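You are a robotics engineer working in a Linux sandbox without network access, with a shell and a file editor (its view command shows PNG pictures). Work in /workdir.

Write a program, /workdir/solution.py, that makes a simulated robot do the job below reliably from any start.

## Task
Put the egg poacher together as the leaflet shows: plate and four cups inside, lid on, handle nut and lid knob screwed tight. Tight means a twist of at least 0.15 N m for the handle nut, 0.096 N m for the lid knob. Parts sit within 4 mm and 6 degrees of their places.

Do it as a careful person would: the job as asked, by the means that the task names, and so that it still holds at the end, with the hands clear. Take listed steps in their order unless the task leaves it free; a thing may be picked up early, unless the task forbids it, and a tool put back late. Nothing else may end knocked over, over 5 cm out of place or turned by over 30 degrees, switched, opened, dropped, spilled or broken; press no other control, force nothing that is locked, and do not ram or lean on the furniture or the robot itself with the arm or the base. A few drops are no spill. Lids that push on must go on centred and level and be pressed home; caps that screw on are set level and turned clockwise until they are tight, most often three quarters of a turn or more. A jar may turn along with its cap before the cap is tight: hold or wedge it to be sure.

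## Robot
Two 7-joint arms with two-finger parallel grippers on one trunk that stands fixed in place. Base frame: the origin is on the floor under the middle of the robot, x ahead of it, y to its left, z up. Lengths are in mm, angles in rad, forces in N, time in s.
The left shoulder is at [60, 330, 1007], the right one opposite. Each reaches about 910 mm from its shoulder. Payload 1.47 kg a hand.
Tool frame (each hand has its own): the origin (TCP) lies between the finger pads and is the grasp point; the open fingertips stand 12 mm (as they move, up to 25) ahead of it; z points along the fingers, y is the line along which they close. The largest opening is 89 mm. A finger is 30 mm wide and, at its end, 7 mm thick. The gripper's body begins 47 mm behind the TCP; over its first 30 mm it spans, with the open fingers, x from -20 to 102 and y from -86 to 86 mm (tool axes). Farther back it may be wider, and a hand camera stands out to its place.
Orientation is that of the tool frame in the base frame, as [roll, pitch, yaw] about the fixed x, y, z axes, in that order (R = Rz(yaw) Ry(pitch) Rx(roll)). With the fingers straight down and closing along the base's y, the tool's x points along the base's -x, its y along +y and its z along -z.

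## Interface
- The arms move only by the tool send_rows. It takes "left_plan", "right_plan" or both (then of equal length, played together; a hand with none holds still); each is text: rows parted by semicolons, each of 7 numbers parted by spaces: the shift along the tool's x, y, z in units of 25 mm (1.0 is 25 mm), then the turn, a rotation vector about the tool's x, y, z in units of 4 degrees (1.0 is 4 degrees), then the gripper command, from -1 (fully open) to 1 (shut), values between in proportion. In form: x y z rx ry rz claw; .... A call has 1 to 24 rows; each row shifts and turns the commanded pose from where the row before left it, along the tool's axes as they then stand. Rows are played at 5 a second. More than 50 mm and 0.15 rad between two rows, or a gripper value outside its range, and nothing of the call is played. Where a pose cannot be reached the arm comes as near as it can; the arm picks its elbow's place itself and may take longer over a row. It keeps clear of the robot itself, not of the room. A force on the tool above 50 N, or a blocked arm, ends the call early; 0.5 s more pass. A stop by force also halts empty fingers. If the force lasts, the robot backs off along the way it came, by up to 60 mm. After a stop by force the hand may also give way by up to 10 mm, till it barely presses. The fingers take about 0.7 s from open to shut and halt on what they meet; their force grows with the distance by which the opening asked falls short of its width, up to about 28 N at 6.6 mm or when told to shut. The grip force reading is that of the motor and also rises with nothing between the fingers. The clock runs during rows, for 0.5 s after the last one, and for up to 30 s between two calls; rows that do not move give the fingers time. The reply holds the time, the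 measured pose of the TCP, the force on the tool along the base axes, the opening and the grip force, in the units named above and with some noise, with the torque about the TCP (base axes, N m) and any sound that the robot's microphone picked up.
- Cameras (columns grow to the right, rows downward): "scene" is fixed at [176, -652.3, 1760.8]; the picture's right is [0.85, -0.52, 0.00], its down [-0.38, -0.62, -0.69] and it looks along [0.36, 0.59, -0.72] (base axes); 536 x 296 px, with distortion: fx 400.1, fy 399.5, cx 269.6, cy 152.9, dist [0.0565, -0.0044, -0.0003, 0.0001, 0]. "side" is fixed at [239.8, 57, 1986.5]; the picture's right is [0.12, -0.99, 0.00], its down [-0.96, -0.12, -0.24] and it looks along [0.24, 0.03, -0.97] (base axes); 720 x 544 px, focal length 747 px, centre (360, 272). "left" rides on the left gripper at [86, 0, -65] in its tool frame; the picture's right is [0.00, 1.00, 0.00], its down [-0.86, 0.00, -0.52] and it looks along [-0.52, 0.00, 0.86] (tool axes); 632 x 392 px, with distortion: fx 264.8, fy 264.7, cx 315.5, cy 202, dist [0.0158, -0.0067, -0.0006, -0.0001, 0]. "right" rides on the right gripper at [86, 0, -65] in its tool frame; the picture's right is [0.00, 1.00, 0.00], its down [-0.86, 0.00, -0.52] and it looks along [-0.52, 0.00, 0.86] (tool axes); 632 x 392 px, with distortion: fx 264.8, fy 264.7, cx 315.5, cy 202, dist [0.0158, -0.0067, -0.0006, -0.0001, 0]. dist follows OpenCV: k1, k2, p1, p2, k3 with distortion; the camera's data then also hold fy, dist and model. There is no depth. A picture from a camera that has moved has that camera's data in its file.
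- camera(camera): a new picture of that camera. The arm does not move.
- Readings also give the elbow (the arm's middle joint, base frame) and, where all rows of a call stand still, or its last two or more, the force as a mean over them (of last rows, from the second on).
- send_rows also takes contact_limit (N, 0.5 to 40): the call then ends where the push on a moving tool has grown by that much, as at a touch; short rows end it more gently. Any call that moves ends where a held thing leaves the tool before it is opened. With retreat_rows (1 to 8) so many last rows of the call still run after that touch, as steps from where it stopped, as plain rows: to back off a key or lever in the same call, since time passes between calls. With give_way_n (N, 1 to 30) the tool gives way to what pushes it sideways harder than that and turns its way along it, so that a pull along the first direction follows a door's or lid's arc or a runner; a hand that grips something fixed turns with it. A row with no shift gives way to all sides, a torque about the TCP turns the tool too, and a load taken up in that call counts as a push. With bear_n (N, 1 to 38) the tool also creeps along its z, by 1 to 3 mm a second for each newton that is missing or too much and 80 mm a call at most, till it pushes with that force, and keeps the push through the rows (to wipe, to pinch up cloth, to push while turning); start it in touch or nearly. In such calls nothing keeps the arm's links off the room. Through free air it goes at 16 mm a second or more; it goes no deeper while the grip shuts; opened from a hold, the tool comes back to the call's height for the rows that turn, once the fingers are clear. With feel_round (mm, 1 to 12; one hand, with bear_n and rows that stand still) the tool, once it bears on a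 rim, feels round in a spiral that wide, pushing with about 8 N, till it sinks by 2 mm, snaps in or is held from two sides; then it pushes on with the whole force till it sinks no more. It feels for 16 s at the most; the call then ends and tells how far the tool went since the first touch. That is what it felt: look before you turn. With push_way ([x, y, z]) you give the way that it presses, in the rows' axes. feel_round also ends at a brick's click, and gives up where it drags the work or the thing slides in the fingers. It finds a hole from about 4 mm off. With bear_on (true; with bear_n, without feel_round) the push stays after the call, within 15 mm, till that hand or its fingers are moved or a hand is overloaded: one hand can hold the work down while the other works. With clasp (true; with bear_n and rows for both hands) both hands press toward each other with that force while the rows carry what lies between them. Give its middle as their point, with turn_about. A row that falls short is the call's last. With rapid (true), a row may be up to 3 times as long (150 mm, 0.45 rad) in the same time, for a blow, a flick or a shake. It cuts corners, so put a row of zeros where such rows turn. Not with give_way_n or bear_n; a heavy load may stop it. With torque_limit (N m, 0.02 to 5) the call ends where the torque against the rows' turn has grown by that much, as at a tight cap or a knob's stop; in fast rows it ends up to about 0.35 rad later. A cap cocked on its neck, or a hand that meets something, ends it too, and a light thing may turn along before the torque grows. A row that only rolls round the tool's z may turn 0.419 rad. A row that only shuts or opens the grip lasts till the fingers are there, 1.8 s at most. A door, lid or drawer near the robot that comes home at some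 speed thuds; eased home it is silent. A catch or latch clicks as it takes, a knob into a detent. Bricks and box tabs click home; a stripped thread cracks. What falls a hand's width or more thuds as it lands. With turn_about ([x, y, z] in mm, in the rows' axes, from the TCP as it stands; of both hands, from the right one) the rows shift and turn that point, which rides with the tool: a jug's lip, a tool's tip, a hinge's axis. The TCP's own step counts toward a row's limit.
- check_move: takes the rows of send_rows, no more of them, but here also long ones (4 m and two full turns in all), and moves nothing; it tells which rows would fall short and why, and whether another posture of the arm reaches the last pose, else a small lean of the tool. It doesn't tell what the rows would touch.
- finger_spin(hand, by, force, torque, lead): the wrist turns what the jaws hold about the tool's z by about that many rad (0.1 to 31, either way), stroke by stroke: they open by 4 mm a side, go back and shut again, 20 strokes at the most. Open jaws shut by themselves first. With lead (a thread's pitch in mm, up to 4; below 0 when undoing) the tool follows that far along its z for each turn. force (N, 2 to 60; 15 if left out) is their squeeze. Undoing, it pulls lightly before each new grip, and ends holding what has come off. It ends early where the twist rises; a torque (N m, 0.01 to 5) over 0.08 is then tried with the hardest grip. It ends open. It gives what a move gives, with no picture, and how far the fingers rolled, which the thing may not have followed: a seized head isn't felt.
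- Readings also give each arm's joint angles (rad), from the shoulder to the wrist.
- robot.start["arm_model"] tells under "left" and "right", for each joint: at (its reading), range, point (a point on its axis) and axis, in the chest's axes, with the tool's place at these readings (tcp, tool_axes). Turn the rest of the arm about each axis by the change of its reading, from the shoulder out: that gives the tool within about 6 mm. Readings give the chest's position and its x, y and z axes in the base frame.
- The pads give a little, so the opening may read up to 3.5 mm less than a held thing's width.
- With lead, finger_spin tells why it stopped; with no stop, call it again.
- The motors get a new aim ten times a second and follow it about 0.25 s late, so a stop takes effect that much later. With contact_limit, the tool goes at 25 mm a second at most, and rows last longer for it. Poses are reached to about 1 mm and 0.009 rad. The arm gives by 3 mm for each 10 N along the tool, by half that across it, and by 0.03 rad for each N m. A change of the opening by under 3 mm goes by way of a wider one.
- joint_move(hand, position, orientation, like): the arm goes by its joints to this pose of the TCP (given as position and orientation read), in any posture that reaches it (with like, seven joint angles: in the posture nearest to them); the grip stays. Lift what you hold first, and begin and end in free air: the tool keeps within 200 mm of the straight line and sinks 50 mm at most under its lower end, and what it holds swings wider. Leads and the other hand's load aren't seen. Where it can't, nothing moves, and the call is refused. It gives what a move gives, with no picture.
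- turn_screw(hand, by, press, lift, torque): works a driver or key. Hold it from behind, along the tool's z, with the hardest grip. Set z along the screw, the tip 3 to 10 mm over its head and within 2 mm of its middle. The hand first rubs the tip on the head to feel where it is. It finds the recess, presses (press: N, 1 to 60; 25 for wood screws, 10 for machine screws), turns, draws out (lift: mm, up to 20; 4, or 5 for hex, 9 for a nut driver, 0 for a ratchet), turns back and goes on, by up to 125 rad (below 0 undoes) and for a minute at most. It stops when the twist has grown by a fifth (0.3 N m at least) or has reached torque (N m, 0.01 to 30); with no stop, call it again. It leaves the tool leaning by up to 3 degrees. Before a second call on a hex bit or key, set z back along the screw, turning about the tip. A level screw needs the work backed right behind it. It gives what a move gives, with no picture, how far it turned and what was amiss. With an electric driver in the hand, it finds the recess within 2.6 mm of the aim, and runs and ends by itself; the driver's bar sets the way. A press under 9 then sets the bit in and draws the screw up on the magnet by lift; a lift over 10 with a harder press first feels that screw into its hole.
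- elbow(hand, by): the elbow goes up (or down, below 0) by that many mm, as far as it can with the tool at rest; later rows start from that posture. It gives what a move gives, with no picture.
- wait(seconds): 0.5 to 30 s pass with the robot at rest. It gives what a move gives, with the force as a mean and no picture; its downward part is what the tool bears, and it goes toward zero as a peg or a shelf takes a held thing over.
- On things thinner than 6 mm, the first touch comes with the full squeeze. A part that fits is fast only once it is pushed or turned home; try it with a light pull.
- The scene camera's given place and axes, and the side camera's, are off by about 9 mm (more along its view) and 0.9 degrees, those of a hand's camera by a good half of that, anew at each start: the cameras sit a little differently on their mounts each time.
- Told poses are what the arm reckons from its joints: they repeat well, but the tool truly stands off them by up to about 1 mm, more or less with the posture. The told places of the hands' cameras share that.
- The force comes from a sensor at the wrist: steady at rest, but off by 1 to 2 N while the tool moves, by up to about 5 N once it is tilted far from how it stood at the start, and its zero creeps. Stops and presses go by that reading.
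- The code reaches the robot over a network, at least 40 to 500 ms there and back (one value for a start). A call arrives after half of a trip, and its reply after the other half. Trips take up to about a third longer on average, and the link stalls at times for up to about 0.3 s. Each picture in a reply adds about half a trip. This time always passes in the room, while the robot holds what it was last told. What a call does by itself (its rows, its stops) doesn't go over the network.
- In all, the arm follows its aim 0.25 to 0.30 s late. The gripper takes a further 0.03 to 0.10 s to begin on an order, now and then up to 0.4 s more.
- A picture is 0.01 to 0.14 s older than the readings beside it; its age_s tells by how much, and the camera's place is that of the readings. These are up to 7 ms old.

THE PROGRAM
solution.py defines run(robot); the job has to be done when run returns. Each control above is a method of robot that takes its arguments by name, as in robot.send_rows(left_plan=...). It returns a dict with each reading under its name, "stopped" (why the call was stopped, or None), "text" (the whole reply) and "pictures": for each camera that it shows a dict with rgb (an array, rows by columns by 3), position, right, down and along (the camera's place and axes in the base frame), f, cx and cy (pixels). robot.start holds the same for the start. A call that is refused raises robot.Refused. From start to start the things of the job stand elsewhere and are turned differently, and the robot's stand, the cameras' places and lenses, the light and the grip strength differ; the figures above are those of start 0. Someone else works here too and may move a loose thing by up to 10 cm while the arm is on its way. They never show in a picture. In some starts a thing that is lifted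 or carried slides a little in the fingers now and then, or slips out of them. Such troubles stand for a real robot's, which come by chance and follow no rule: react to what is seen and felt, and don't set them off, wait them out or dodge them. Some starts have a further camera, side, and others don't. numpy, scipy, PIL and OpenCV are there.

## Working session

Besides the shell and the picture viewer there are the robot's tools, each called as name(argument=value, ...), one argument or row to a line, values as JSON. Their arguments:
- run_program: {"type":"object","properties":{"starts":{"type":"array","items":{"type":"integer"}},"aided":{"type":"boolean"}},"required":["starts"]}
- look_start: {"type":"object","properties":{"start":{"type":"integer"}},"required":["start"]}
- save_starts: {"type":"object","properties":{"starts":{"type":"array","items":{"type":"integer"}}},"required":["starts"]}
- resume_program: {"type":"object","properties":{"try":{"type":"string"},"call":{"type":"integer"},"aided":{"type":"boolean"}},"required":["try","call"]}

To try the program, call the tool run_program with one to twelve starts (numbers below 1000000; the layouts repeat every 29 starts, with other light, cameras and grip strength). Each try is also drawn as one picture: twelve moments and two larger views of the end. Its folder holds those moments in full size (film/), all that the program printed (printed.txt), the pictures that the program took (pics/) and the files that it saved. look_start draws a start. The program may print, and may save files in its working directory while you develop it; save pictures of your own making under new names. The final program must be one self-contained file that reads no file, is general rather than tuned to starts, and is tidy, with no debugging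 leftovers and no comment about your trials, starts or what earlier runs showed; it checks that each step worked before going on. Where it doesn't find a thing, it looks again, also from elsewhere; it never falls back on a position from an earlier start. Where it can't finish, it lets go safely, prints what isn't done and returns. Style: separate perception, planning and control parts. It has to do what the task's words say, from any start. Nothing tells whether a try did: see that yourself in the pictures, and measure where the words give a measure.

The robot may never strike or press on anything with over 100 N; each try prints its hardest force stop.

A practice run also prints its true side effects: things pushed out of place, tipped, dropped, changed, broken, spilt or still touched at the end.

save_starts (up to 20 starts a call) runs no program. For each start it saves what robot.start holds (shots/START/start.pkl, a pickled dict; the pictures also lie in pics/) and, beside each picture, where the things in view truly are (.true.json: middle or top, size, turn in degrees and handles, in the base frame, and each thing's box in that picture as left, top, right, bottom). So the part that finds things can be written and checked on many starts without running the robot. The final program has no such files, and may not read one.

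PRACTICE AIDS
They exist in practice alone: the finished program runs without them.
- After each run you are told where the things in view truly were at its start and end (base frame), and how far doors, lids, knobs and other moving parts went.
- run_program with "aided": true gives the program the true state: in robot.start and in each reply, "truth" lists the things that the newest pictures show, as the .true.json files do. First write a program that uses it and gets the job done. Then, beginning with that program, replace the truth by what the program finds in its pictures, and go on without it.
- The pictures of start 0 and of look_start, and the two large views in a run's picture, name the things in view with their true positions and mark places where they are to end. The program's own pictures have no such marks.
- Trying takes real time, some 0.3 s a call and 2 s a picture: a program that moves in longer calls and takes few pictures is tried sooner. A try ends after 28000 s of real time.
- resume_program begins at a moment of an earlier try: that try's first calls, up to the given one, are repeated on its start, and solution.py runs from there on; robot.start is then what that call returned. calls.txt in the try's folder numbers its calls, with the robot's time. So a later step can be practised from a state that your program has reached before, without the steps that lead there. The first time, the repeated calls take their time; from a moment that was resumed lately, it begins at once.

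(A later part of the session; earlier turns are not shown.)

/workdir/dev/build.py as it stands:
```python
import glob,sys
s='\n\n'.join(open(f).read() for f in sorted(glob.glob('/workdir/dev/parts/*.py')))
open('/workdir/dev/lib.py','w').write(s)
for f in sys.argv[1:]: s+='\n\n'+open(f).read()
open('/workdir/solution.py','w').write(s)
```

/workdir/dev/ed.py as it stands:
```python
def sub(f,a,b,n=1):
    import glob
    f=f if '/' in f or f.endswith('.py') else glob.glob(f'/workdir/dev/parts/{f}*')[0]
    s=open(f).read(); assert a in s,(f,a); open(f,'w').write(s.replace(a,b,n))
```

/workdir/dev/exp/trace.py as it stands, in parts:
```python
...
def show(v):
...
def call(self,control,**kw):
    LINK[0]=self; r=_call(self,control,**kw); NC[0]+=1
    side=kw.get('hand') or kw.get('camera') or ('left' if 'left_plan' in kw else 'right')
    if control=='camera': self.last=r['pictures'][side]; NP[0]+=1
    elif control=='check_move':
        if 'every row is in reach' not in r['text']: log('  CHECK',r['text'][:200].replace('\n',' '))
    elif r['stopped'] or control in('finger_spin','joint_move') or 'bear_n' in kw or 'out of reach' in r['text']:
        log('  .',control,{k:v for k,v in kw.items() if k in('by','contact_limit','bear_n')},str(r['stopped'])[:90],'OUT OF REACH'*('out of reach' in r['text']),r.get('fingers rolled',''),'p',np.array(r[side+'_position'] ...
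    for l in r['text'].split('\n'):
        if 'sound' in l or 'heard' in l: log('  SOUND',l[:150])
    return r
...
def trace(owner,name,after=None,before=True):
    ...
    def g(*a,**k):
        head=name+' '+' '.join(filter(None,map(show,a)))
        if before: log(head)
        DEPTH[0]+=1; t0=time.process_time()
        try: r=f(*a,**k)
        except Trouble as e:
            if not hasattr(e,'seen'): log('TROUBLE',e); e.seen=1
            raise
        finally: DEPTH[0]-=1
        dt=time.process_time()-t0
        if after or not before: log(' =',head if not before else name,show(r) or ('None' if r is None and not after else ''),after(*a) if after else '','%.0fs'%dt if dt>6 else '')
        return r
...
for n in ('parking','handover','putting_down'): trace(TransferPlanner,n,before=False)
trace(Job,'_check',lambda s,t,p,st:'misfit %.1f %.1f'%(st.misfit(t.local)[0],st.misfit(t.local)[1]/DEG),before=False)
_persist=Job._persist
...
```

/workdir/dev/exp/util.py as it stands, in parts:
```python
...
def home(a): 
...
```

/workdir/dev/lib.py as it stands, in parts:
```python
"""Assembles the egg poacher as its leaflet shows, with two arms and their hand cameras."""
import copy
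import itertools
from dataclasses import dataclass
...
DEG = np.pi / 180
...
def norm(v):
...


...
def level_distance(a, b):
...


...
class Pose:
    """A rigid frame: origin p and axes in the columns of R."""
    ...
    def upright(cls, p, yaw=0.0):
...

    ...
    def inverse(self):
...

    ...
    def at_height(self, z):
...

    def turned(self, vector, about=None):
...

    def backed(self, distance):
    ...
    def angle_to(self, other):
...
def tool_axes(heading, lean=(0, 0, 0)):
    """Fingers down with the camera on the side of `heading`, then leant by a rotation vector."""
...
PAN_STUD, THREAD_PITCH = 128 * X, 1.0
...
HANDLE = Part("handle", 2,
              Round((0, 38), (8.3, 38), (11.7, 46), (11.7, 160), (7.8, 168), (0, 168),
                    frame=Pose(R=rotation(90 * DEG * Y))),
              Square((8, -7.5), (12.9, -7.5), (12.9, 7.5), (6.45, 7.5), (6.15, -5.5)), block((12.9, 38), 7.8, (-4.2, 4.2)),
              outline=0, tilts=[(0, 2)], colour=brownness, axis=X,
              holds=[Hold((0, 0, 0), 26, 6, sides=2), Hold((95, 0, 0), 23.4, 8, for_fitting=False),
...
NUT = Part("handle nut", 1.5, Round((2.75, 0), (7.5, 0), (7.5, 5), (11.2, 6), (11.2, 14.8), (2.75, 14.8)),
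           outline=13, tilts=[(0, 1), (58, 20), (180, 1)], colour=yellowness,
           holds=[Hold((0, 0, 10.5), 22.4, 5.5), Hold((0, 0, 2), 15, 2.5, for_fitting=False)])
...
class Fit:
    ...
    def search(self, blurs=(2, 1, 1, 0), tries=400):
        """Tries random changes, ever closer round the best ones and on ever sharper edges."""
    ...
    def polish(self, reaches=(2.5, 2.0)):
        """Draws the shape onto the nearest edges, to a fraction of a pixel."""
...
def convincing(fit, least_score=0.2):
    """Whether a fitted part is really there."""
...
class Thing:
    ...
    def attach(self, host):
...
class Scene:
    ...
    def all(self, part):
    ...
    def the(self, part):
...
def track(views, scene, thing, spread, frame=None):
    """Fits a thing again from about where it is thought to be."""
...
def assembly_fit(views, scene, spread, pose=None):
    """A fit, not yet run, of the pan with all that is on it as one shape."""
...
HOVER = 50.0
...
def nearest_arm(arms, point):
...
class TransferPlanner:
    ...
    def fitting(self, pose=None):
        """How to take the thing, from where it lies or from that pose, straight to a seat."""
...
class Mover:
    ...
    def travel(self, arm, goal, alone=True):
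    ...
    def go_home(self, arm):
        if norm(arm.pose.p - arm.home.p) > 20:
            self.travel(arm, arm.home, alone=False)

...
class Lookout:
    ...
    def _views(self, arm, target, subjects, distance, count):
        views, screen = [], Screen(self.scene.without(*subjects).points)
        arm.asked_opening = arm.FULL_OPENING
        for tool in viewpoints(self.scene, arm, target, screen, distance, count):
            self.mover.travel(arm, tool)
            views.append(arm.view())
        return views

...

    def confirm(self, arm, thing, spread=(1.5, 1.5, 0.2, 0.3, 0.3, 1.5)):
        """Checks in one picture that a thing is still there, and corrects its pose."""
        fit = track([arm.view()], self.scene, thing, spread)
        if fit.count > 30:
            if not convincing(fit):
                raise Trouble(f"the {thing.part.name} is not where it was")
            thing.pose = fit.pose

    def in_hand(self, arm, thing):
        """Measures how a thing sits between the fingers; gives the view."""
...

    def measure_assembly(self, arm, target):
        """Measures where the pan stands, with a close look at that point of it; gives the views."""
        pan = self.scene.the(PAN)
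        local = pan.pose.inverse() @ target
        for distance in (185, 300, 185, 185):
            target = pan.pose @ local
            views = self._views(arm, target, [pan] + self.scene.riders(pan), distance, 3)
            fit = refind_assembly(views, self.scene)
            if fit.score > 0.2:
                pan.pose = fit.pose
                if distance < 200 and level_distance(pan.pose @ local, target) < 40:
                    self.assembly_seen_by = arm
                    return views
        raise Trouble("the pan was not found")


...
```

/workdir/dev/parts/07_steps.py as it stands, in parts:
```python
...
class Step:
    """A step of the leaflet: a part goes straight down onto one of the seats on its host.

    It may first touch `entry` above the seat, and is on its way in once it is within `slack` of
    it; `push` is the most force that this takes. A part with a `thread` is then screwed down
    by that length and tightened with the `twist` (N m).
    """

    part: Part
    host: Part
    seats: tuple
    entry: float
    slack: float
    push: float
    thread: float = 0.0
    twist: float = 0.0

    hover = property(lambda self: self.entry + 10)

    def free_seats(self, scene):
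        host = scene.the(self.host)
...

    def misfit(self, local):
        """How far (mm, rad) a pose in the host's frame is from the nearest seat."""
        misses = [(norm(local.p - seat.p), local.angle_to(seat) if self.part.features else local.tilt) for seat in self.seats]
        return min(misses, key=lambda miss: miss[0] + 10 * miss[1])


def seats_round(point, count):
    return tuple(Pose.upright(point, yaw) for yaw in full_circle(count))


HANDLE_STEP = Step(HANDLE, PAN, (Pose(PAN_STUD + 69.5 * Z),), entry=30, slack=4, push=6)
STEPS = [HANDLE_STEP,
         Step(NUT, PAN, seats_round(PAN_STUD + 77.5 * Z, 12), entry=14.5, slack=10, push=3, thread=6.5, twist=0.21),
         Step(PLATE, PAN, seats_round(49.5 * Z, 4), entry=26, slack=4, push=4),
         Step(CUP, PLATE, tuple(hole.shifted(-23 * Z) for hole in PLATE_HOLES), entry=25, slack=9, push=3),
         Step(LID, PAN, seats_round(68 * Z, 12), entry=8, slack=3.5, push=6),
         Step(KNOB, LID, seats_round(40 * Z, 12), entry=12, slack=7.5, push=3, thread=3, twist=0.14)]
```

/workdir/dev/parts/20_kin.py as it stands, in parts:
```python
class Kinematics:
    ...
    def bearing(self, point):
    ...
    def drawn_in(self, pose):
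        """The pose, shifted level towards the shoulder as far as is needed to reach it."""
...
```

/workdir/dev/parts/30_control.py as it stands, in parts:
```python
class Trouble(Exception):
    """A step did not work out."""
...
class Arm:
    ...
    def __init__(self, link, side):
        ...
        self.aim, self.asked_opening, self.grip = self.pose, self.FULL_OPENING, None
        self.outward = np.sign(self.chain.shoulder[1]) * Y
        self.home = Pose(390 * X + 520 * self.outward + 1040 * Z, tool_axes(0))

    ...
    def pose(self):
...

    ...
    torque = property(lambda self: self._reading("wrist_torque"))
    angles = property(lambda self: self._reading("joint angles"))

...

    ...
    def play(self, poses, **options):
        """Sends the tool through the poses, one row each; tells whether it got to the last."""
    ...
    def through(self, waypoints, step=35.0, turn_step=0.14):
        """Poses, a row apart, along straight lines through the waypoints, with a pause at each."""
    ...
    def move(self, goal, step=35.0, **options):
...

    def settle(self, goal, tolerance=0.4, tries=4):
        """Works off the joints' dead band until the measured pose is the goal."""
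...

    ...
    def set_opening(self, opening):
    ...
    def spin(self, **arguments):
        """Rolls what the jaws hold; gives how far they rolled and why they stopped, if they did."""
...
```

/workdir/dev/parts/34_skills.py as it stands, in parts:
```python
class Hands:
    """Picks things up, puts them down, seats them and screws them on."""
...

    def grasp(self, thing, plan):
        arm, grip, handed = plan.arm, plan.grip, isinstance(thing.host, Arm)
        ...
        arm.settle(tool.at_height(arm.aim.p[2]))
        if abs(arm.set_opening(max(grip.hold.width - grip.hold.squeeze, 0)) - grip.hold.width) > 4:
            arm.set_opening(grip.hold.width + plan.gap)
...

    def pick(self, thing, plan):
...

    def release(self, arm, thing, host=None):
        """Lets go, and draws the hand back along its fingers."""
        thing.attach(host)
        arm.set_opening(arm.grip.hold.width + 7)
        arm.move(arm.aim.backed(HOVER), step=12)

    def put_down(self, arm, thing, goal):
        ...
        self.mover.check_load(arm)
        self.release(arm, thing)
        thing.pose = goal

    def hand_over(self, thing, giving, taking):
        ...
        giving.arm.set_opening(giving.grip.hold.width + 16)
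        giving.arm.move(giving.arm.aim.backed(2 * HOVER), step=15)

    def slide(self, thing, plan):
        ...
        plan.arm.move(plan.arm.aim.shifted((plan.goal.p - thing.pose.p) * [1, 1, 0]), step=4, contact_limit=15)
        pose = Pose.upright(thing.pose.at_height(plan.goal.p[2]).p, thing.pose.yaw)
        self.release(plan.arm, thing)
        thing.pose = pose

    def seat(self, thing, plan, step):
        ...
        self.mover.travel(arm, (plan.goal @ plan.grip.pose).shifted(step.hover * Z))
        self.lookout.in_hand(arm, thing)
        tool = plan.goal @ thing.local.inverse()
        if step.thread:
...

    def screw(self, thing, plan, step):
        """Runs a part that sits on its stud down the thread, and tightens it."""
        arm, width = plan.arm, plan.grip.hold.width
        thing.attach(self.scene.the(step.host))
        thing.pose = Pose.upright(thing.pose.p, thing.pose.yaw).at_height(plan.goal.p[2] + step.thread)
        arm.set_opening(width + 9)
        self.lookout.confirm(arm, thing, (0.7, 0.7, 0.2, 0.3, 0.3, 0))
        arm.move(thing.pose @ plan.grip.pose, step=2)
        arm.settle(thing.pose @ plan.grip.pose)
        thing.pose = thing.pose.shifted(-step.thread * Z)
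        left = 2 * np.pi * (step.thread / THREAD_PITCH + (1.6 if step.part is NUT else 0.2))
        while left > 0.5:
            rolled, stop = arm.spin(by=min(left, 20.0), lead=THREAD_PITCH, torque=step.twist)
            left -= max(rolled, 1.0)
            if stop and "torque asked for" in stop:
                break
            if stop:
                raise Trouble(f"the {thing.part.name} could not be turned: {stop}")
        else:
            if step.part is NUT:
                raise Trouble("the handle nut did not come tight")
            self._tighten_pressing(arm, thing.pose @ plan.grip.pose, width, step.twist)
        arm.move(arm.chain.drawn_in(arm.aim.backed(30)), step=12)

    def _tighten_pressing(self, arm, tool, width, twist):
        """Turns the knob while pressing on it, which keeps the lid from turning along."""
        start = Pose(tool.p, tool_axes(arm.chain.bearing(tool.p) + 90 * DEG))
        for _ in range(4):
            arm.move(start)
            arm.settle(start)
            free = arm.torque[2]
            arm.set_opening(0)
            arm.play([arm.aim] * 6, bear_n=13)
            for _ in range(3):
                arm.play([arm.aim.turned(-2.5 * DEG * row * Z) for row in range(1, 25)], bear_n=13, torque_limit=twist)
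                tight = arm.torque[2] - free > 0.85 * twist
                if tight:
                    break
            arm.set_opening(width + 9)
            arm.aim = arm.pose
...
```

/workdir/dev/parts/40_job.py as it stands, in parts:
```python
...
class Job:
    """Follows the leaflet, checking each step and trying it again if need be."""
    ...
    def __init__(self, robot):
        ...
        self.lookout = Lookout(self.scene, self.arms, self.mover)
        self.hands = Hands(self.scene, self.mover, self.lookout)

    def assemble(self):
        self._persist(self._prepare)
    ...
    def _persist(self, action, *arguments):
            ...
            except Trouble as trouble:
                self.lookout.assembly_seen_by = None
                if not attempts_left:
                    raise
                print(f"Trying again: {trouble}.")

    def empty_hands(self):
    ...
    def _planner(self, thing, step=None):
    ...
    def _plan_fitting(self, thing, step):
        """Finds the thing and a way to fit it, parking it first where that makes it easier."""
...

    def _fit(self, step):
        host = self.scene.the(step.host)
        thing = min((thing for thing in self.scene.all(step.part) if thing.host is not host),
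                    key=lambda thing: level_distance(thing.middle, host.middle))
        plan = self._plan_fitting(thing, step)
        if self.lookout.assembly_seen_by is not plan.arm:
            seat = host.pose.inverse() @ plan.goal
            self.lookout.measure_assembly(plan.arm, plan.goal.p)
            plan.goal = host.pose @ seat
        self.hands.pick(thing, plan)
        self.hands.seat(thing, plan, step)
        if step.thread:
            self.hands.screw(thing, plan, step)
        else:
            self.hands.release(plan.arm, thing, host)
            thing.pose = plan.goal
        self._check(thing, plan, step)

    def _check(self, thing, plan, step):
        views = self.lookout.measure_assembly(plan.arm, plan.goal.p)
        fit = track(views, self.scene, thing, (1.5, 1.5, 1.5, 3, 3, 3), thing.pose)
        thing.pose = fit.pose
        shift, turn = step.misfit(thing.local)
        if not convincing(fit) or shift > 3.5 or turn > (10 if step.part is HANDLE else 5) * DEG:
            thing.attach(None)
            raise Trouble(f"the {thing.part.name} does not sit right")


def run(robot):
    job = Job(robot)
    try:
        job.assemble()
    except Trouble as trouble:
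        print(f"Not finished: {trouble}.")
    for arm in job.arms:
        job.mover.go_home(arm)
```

View /tmp/o.png

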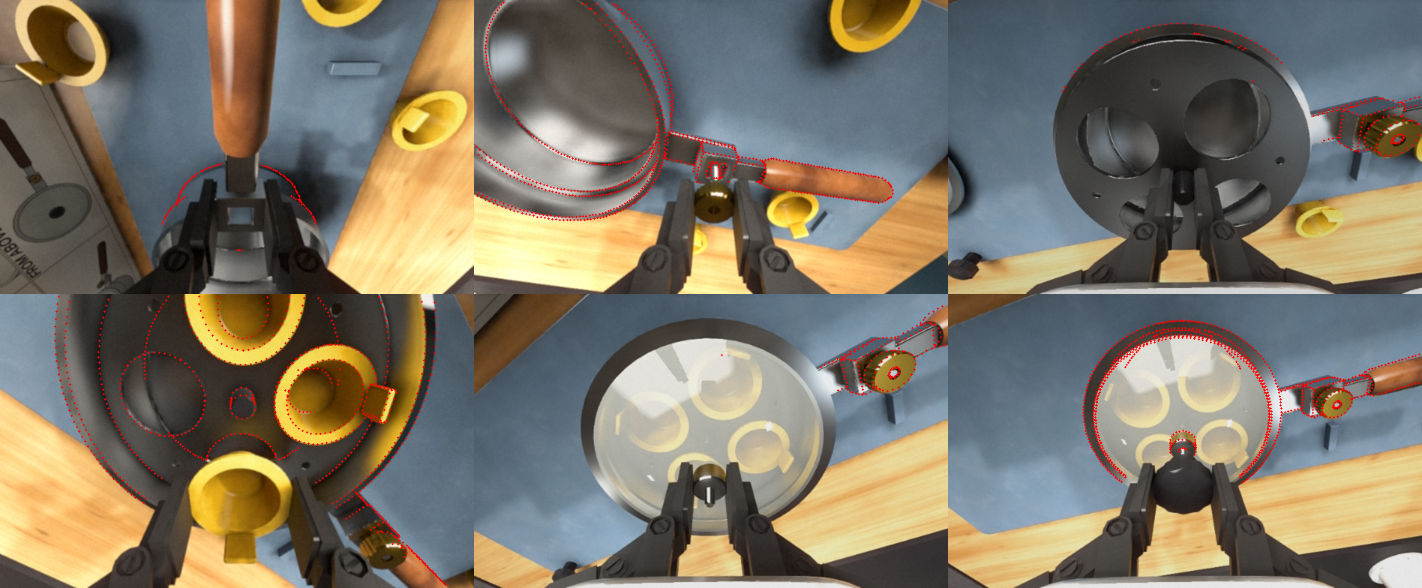

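```bash
cd /workdir/dev; export OMP_NUM_THREADS=1 OPENBLAS_NUM_THREADS=1; python3 - <<'E'
from ed import sub
s=open('parts/34_skills.py').read()
a=s.index('    def screw(')
s=s[:a]+'''    def screw(self, thing, plan, step):
        """Runs a part that sits on its stud, between the open fingers, down the thread and tightens it."""
        arm, host = plan.arm, self.scene.the(step.host)
        self.lookout.confirm(arm, thing, (0.7, 0.7, 0.2, 0.3, 0.3, 0))
        tool = Pose.upright(thing.pose.p, thing.pose.yaw) @ plan.grip.pose
        arm.move(tool, step=2)
        arm.settle(tool)
        thing.pose = thing.pose.at_height((host.pose @ step.seats[0]).p[2])
        left = 2 * np.pi * step.thread / THREAD_PITCH - 0.6
        while left > 0.3:
            rolled, stop = arm.spin(by=min(left, 20.0), lead=THREAD_PITCH, torque=0.08)
            left = 0 if stop else left - max(rolled, 1.0)
        self._tighten(arm, thing, plan.grip, step)
        arm.move(arm.chain.drawn_in(arm.aim.backed(30)), step=12)

    def _tighten(self, arm, thing, grip, step):
        """Turns in small steps until the twist, read at rest, is enough."""
        pressing = {"bear_n": step.press} if step.press else {}
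        for _ in range(4):
            arm.set_opening(grip.hold.width + 9)
            arm.move(Pose(arm.aim.p, tool_axes(arm.chain.bearing(arm.aim.p) + 90 * DEG)))
            self.lookout.confirm(arm, thing, (1, 1, 0.2, 0.3, 0.3, 0))
            start = Pose((thing.pose @ grip.pose).p, arm.aim.R)
            arm.move(start, step=2)
            arm.settle(start)
            idle = arm.torque[2]
            if arm.set_opening(0) < grip.hold.width - 4:
                raise Trouble(f"the fingers did not close on the {thing.part.name}")
            twists = [0.0]
            while len(twists) < 20 and min(twists[-2:]) < step.twist:
                angle = 0 if twists[-1] >= step.twist else 4 if twists[-1] > step.twist - 0.08 else 10
                arm.play([arm.aim.turned(-angle * DEG * min(row / 3, 1) * Z) for row in range(1, 7)], **pressing)
                twists.append(arm.torque[2] - idle)
            arm.set_opening(grip.hold.width + 9)
            arm.aim = arm.pose
            if min(twists[-2:]) >= step.twist:
                return
        raise Trouble(f"the {thing.part.name} did not come tight")
'''
a=s.index('    def grasp('); b=s.index('        if abs(arm.set_opening(max')
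s=s[:a]+'''    def approach(self, thing, plan):
        """Brings the open fingers round a thing, looking twice on the way that it is still there."""
        arm, grip, handed = plan.arm, plan.grip, isinstance(thing.host, Arm)
        arm.asked_opening = grip.hold.width + plan.gap
        self.mover.travel(arm, (thing.pose @ grip.pose).backed(HOVER), alone=not handed)
        for back in (12, 0):
            self.lookout.confirm(arm, thing, np.full(6, 1.5) if handed else (1.5, 1.5, 0.2, 0.3, 0.3, 1.5))
            tool = (thing.pose @ grip.pose).backed(back)
            if not arm.move(tool, step=5 if back else 2, contact_limit=4):
                arm.move(arm.aim.backed(1.0))
                if norm(arm.pose.p - tool.p) > 4:
                    raise Trouble(f"the hand met something on its way to the {thing.part.name}")
        arm.settle(tool.at_height(arm.aim.p[2]))

    def grasp(self, thing, plan):
        arm, grip = plan.arm, plan.grip
        self.approach(thing, plan)
'''+s[b:]
s=s.replace('''        self.lookout.in_hand(arm, thing)
        tool = plan''','''        self.lookout.confirm_assembly(self.lookout.in_hand(arm, thing))
        tool = plan''')
s=s.replace('''    def release(self, arm, thing, host=None):
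        """Lets go, and draws the hand back along its fingers."""
        thing.attach(host)
        arm.set_opening(arm.grip.hold.width + 7)
        arm.move(arm.aim.backed(HOVER), step=12)
''','''    def release(self, arm, thing, pose, host=None):
        """Lets go of a thing, which is then expected at that pose."""
        thing.host = host
        thing.pose = pose
        arm.set_opening(arm.grip.hold.width + 7)
''')
s=s.replace('''        self.release(arm, thing)
        thing.pose = goal
''','''        self.release(arm, thing, goal)
        arm.back_off()
''')
s=s.replace('''        pose = Pose.upright(thing.pose.at_height(plan.goal.p[2]).p, thing.pose.yaw)
        self.release(plan.arm, thing)
        thing.pose = pose
''','''        self.release(plan.arm, thing, Pose.upright(thing.pose.p, thing.pose.yaw).at_height(plan.goal.p[2]))
        plan.arm.back_off()
''')
s=s.replace('giving.arm.move(giving.arm.aim.backed(2 * HOVER), step=15)','giving.arm.back_off(2 * HOVER)')
open('parts/34_skills.py','w').write(s)
sub('30','''    def settle(''','''    def back_off(self, distance=HOVER):
        """Draws the hand back along its fingers."""
        self.play(self.through([self.aim.backed(20), self.chain.drawn_in(self.aim.backed(distance))], step=12))

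    def settle(''')
sub('30','''        self.outward =''','''        self.first_pose = self.pose
        self.outward =''')
sub('07','''tightened with the `twist` (N m).''','''tightened with the `twist` (N m), under a `press` (N) that keeps its host still.''')
sub('07','    twist: float = 0.0\n','    twist: float = 0.0\n    press: float = 0.0\n')
sub('07','twist=0.21','twist=0.19'); sub('07','twist=0.14','twist=0.135, press=13')
sub('32','thing, spread=(1.5, 1.5, 0.2, 0.3, 0.3, 1.5)):','thing, spread):')
sub('32','''        arm.asked_opening = arm.FULL_OPENING
        for tool''','''        arm.asked_opening = arm.FULL_OPENING
        for tool''')
sub('32','''    def measure_assembly(''','''    def confirm_assembly(self, view):
        fit = assembly_fit([view], self.scene, (1, 1, 0.3, 0, 0, 0.5)).search().polish()
        if fit.count > 150 and fit.score < 0.12:
            raise Trouble("the pan is not where it was")

    def measure_assembly(''')
s=open('parts/40_job.py').read()
a=s.index('    def _fit(')
s=s[:a]+'''    def _fit(self, step):
        host = self.scene.the(step.host)
        thing = min((thing for thing in self.scene.all(step.part) if thing not in self.done),
                    key=lambda thing: level_distance(thing.middle, host.middle))
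        if thing.host is not host:
            arm = self._put_on(thing, host, step)
        elif step.thread:
            arm = self._screw_again(thing, step)
        else:
            arm = nearest_arm(self.arms, thing.middle)
        self._check(arm, thing, step)
        self.done.append(thing)

    def _put_on(self, thing, host, step):
        plan = self._plan_fitting(thing, step)
        if self.lookout.assembly_seen_by is not plan.arm:
            seat = host.pose.inverse() @ plan.goal
            self.lookout.measure_assembly(plan.arm, plan.goal.p)
            plan.goal = host.pose @ seat
        self.hands.pick(thing, plan)
        self.hands.seat(thing, plan, step)
        self.hands.release(plan.arm, thing, Pose(thing.pose.p, plan.goal.R).at_height(plan.goal.p[2] + step.thread), host)
        if step.thread:
            self.hands.screw(thing, plan, step)
        else:
            plan.arm.back_off()
        return plan.arm

    def _screw_again(self, thing, step):
        self._check(nearest_arm(self.arms, thing.middle), thing, step, step.thread)
        plan = self._planner(thing, step).fitting()
        if plan is None:
            raise Trouble(f"the {thing.part.name} is out of reach")
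        self.hands.approach(thing, plan)
        self.hands.screw(thing, plan, step)
        return plan.arm

    def _check(self, arm, thing, step, may_stand_off=0.0):
        """Looks whether the thing sits on its seat; if not, it counts as loose again."""
        views = self.lookout.measure_assembly(arm, thing.pose.p)
        fit = track(views, self.scene, thing, (1.5, 1.5, 1.5 + step.thread / 3, 3, 3, 3), thing.pose)
        thing.pose = fit.pose
        aside, above, turn = step.misfit(thing.local)
        if not convincing(fit) or aside > 3 or above > 3.5 + step.thread or turn > (10 if thing.part in SAGGING else 5) * DEG:
            thing.attach(None)
        if thing.host is None or step.thread and above > 2 + may_stand_off:
            raise Trouble(f"the {thing.part.name} does not sit right")

    def stand_clear(self):
        """Puts down what is still held, and takes the hands back to where they began."""
        for arm in self.arms:
            with contextlib.suppress(Trouble):
                self.empty_hands()
                self.mover.go_home(arm)
        for arm in self.arms:
            with contextlib.suppress(Trouble):
                self.mover.travel(arm, arm.first_pose, alone=False)


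def run(robot):
    job = Job(robot)
    try:
        job.assemble()
    except Trouble as trouble:
        undone = [thing.part.name for step in STEPS for thing in job.scene.all(step.part) if thing not in job.done]
        print(f"Not fitted: {', '.join(undone)}; {trouble}.")
    job.stand_clear()
'''
s=s.replace('''        self.hands = Hands(self.scene, self.mover, self.lookout)
''','''        self.hands = Hands(self.scene, self.mover, self.lookout)
        self.done = []
''')
s=s.replace('''                self.lookout.assembly_seen_by = None
                if not attempts_left''','''                self.lookout.assembly_seen_by = None
                for arm in self.arms:
                    if not arm.at_home:
                        arm.back_off()
                if not attempts_left''')
open('parts/40_job.py','w').write(s)
sub('30','''    angles = property''','''    at_home = property(lambda self: norm(self.pose.p - self.home.p) < 20)
    angles = property''')
sub('32','if norm(arm.pose.p - arm.home.p) > 20:','if not arm.at_home:')
sub('34','''        arm.move(arm.chain.drawn_in(arm.aim.backed(30)), step=12)
''','''        arm.back_off()
''')
sub('00','import copy\n','import contextlib\nimport copy\n')
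sub('07','HANDLE_STEP =','SAGGING = (HANDLE, NUT)\nHANDLE_STEP =')
sub('exp/trace.py',"""lambda s,t,p,st:'misfit %.1f %.1f'%(st.misfit(t.local)[0],st.misfit(t.local)[1]/DEG)""","""lambda s,a,t,st,*_:'misfit %s'%(np.array(st.misfit(t.local))/[1,1,DEG])""")
sub('exp/trace.py',"str(r['stopped'])[:90]","str(r['stopped']).replace('the force on the tool changed by as much as was asked','touch').split('; the comm')[0].replace('stopped in ','')[:110]")
sub('exp/trace.py',"head=name+' '+' '.join(filter(None,map(show,a)))","head=name+' '+' '.join(filter(None,[show(v) for v in a if before or isinstance(v,Thing)]))")
s=open('parts/07_steps.py').read(); a=s.index('    def misfit'); b=s.index('def seats_round')
open('parts/07_steps.py','w').write(s[:a]+'''    def misfit(self, local):
        """How far a pose in the host's frame is beside and above the nearest seat, and turned from it."""
        misses = [(level_distance(local.p, seat.p), local.p[2] - seat.p[2],
                   local.angle_to(seat) if self.part.features else local.tilt) for seat in self.seats]
        return min(misses, key=lambda miss: miss[0] + 10 * miss[2])


'''+s[b:])
E
python3 build.py exp/trace.py; python3 -c "import lib"
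```

```text
(no output)
```

run_program(
  starts=[1,2,18],
  aided=true,
)

```text
start 1: the program ran to its end; ended at 1706 s after 892 calls; force stops 0; side effects: none; picture: runs/017_start1/film.png
truly, at the start (base frame, mm): pan handle middle [475.0, -188.0, 752.0], turned 132.0 degrees; cup plate middle [640.0, 298.0, 761.0], turned -90.0 degrees; egg cup middle [803.0, -70.0, 773.0], turned -70.0 degrees; egg cup middle [829.0, -161.0, 773.0], turned 31.0 degrees; egg cup middle [706.0, -117.0, 773.0], turned 83.0 degrees; egg cup middle [720.0, -197.0, 773.0], turned -8.0 degrees; poacher lid middle [749.0, 452.0, 776.0], turned -90.0 degrees; handle nut middle [500.0, 96.0, 747.0], turned 77.0 degrees; lid knob middle [613.0, 507.0, 765.0], turned -151.0 degrees; poacher pan middle [695.0, 79.0, 796.0], turned -90.0 degrees
truly, at the end (base frame, mm): pan handle middle [418.0, -58.0, 751.0], turned -151.0 degrees; cup plate middle [640.0, 298.0, 761.0], turned -90.0 degrees; egg cup middle [821.0, -97.0, 773.0], turned -68.0 degrees; egg cup middle [829.0, -161.0, 773.0], turned 31.0 degrees; egg cup middle [641.0, -341.0, 763.0], turned 30.0 degrees; egg cup middle [720.0, -197.0, 773.0], turned -8.0 degrees; poacher lid middle [749.0, 452.0, 776.0], turned -90.0 degrees; handle nut middle [500.0, 96.0, 747.0], turned 77.0 degrees; lid knob middle [613.0, 507.0, 765.0], turned -151.0 degrees
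Trying again: the right arm did not get where it was sent.
Trying again: the handle slipped out of the fingers.
Trying again: no way was found to fit the handle.
Trying again: no way was found to fit the handle.
Trying again: no way was found to fit the handle.
Trying again: no way was found to fit the handle.
Trying again: no way was found to fit the handle.
Not fitted: handle, handle nut, plate, cup, cup, cup, cup, lid, lid knob; no way was found to fit the handle.

start 2: the program ran to its end; ended at 1011 s after 462 calls; force stops 0; side effects: none; picture: runs/017_start2/film.png
truly, at the start (base frame, mm): pan handle middle [500.0, -207.0, 770.0], turned -90.0 degrees; cup plate middle [540.0, 248.0, 761.0], turned -90.0 degrees; egg cup middle [613.0, -302.0, 773.0], turned -21.0 degrees; egg cup middle [734.0, -215.0, 773.0], turned 62.0 degrees; egg cup middle [422.0, -203.0, 763.0], turned -81.0 degrees; egg cup middle [410.0, -50.0, 765.0], turned 120.0 degrees; poacher lid middle [646.0, 467.0, 776.0], turned 8.0 degrees; handle nut middle [425.0, -122.0, 750.0], turned 66.0 degrees; lid knob middle [418.0, 480.0, 755.0], turned -53.0 degrees; poacher pan middle [595.0, 29.0, 796.0], turned -90.0 degrees; blue prep board middle [595.0, 80.0, 751.0], turned -90.0 degrees
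truly, at the end (base frame, mm): pan handle middle [538.0, -127.0, 820.0], turned -124.0 degrees; cup plate middle [540.0, 248.0, 761.0], turned -90.0 degrees; egg cup middle [613.0, -302.0, 773.0], turned -21.0 degrees; egg cup middle [734.0, -215.0, 773.0], turned 62.0 degrees; egg cup middle [422.0, -203.0, 763.0], turned -81.0 degrees; egg cup middle [410.0, -50.0, 765.0], turned 120.0 degrees; poacher lid middle [646.0, 467.0, 776.0], turned 8.0 degrees; handle nut middle [581.0, -62.0, 835.0], turned -113.0 degrees; lid knob middle [418.0, 480.0, 755.0], turned -53.0 degrees; blue prep board middle [595.0, 80.0, 751.0], turned -90.0 degrees; poacher pan middle [637.0, 22.0, 796.0], turned -124.0 degrees
Trying again: the handle nut does not sit right.
Trying again: the handle nut was not found.
Trying again: no way was found to take the handle nut.
Trying again: no way was found to take the handle nut.
Trying again: no way was found to take the handle nut.
Trying again: no way was found to take the handle nut.
Trying again: no way was found to take the handle nut.
Not fitted: handle nut, plate, cup, cup, cup, cup, lid, lid knob; no way was found to take the handle nut.

start 18: the program ran to its end; ended at 1372 s after 666 calls; force stops 0; side effects: none; picture: runs/017_start18/film.png
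truly, at the start (base frame, mm): pan handle middle [516.0, -344.0, 751.0], turned 85.0 degrees; cup plate middle [640.0, 198.0, 761.0], turned -90.0 degrees; egg cup middle [715.0, -240.0, 773.0], turned -87.0 degrees; egg cup middle [703.0, -420.0, 763.0], turned -69.0 degrees; egg cup middle [497.0, -62.0, 763.0], turned -137.0 degrees; egg cup middle [895.0, -281.0, 763.0], turned -35.0 degrees; poacher lid middle [749.0, 352.0, 776.0], turned -90.0 degrees; handle nut middle [554.0, -205.0, 757.0], turned -62.0 degrees; lid knob middle [576.0, 526.0, 755.0], turned 16.0 degrees; poacher pan middle [695.0, -21.0, 796.0], turned -90.0 degrees; blue prep board middle [695.0, 30.0, 751.0], turned -90.0 degrees
truly, at the end (base frame, mm): pan handle middle [579.0, -483.0, 751.0], turned 150.0 degrees; cup plate middle [640.0, 198.0, 761.0], turned -90.0 degrees; egg cup middle [715.0, -240.0, 773.0], turned -87.0 degrees; egg cup middle [703.0, -420.0, 763.0], turned -69.0 degrees; egg cup middle [497.0, -62.0, 763.0], turned -137.0 degrees; egg cup middle [895.0, -281.0, 763.0], turned -35.0 degrees; poacher lid middle [749.0, 352.0, 776.0], turned -90.0 degrees; handle nut middle [554.0, -205.0, 757.0], turned -62.0 degrees; lid knob middle [576.0, 526.0, 755.0], turned 16.0 degrees; blue prep board middle [695.0, 30.0, 751.0], turned -90.0 degrees
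Trying again: the right arm did not get where it was sent.
Trying again: no way was found to fit the handle.
Trying again: no way was found to fit the handle.
Trying again: no way was found to fit the handle.
Trying again: no way was found to fit the handle.
Trying again: no way was found to fit the handle.
Trying again: no way was found to fit the handle.
Not fitted: handle, handle nut, plate, cup, cup, cup, cup, lid, lid knob; no way was found to fit the handle.
```

```bash
cd /workdir; ls -la runs/017_start*/ | head -80; wc -l dev/parts/*.py
```

```text
runs/017_start1/:
total 57924
drwxr-xr-x  4 agent agent     4096 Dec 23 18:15 .
drwxr-xr-x 30 agent agent     4096 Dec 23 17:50 ..
-rw-r--r--  1 agent agent    19506 Jan  1  1970 calls.txt
drwxr-xr-x  2 agent agent     4096 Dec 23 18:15 film
-rw-r--r--  1 agent agent  1499720 Jan  1  1970 film.png
-rw-r--r--  1 agent agent    28393 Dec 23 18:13 log.txt
drwxr-xr-x  2 agent agent    20480 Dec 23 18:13 pics
-rw-r--r--  1 agent agent      472 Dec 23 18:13 printed.txt
-rw-r--r--  1 agent agent   100005 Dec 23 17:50 solution.py
-rw-r--r--  1 agent agent     7746 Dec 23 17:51 state27.pkl
-rw-r--r--  1 agent agent     8073 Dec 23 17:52 state81.pkl
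-rw-r--r--  1 agent agent 57595660 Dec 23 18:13 views.pkl

runs/017_start18/:
total 52468
drwxr-xr-x  4 agent agent     4096 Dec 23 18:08 .
drwxr-xr-x 30 agent agent     4096 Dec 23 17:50 ..
-rw-r--r--  1 agent agent    14406 Jan  1  1970 calls.txt
drwxr-xr-x  2 agent agent     4096 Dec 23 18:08 film
-rw-r--r--  1 agent agent  1567375 Jan  1  1970 film.png
-rw-r--r--  1 agent agent    24382 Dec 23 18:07 log.txt
drwxr-xr-x  2 agent agent    12288 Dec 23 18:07 pics
-rw-r--r--  1 agent agent      469 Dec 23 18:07 printed.txt
-rw-r--r--  1 agent agent   100005 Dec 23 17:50 solution.py
-rw-r--r--  1 agent agent     7750 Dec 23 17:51 state27.pkl
-rw-r--r--  1 agent agent     8285 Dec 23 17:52 state49.pkl
-rw-r--r--  1 agent agent 51954339 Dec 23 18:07 views.pkl

runs/017_start2/:
total 32924
drwxr-xr-x  4 agent agent     4096 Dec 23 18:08 .
drwxr-xr-x 30 agent agent     4096 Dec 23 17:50 ..
-rw-r--r--  1 agent agent     9824 Jan  1  1970 calls.txt
drwxr-xr-x  2 agent agent     4096 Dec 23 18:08 film
-rw-r--r--  1 agent agent  1581270 Jan  1  1970 film.png
-rw-r--r--  1 agent agent     7737 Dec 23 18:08 log.txt
drwxr-xr-x  2 agent agent    12288 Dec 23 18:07 pics
-rw-r--r--  1 agent agent      475 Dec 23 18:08 printed.txt
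-rw-r--r--  1 agent agent   100005 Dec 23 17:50 solution.py
-rw-r--r--  1 agent agent     7749 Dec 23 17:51 state27.pkl
-rw-r--r--  1 agent agent     8164 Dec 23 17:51 state38.pkl
-rw-r--r--  1 agent agent     8321 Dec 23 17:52 state90.pkl
-rw-r--r--  1 agent agent 31941925 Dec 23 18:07 views.pkl
  123 dev/parts/00_head.py
  144 dev/parts/04_solids.py
   60 dev/parts/05_models.py
   43 dev/parts/06_hand.py
   45 dev/parts/07_steps.py
  205 dev/parts/10_view.py
  111 dev/parts/11_fit.py
  113 dev/parts/12_find.py
  123 dev/parts/15_scene.py
   60 dev/parts/16_track.py
   79 dev/parts/20_kin.py
   90 dev/parts/22_grips.py
  213 dev/parts/24_plan.py
  120 dev/parts/30_control.py
  147 dev/parts/32_look.py
  124 dev/parts/34_skills.py
  157 dev/parts/40_job.py
 1957 total
```

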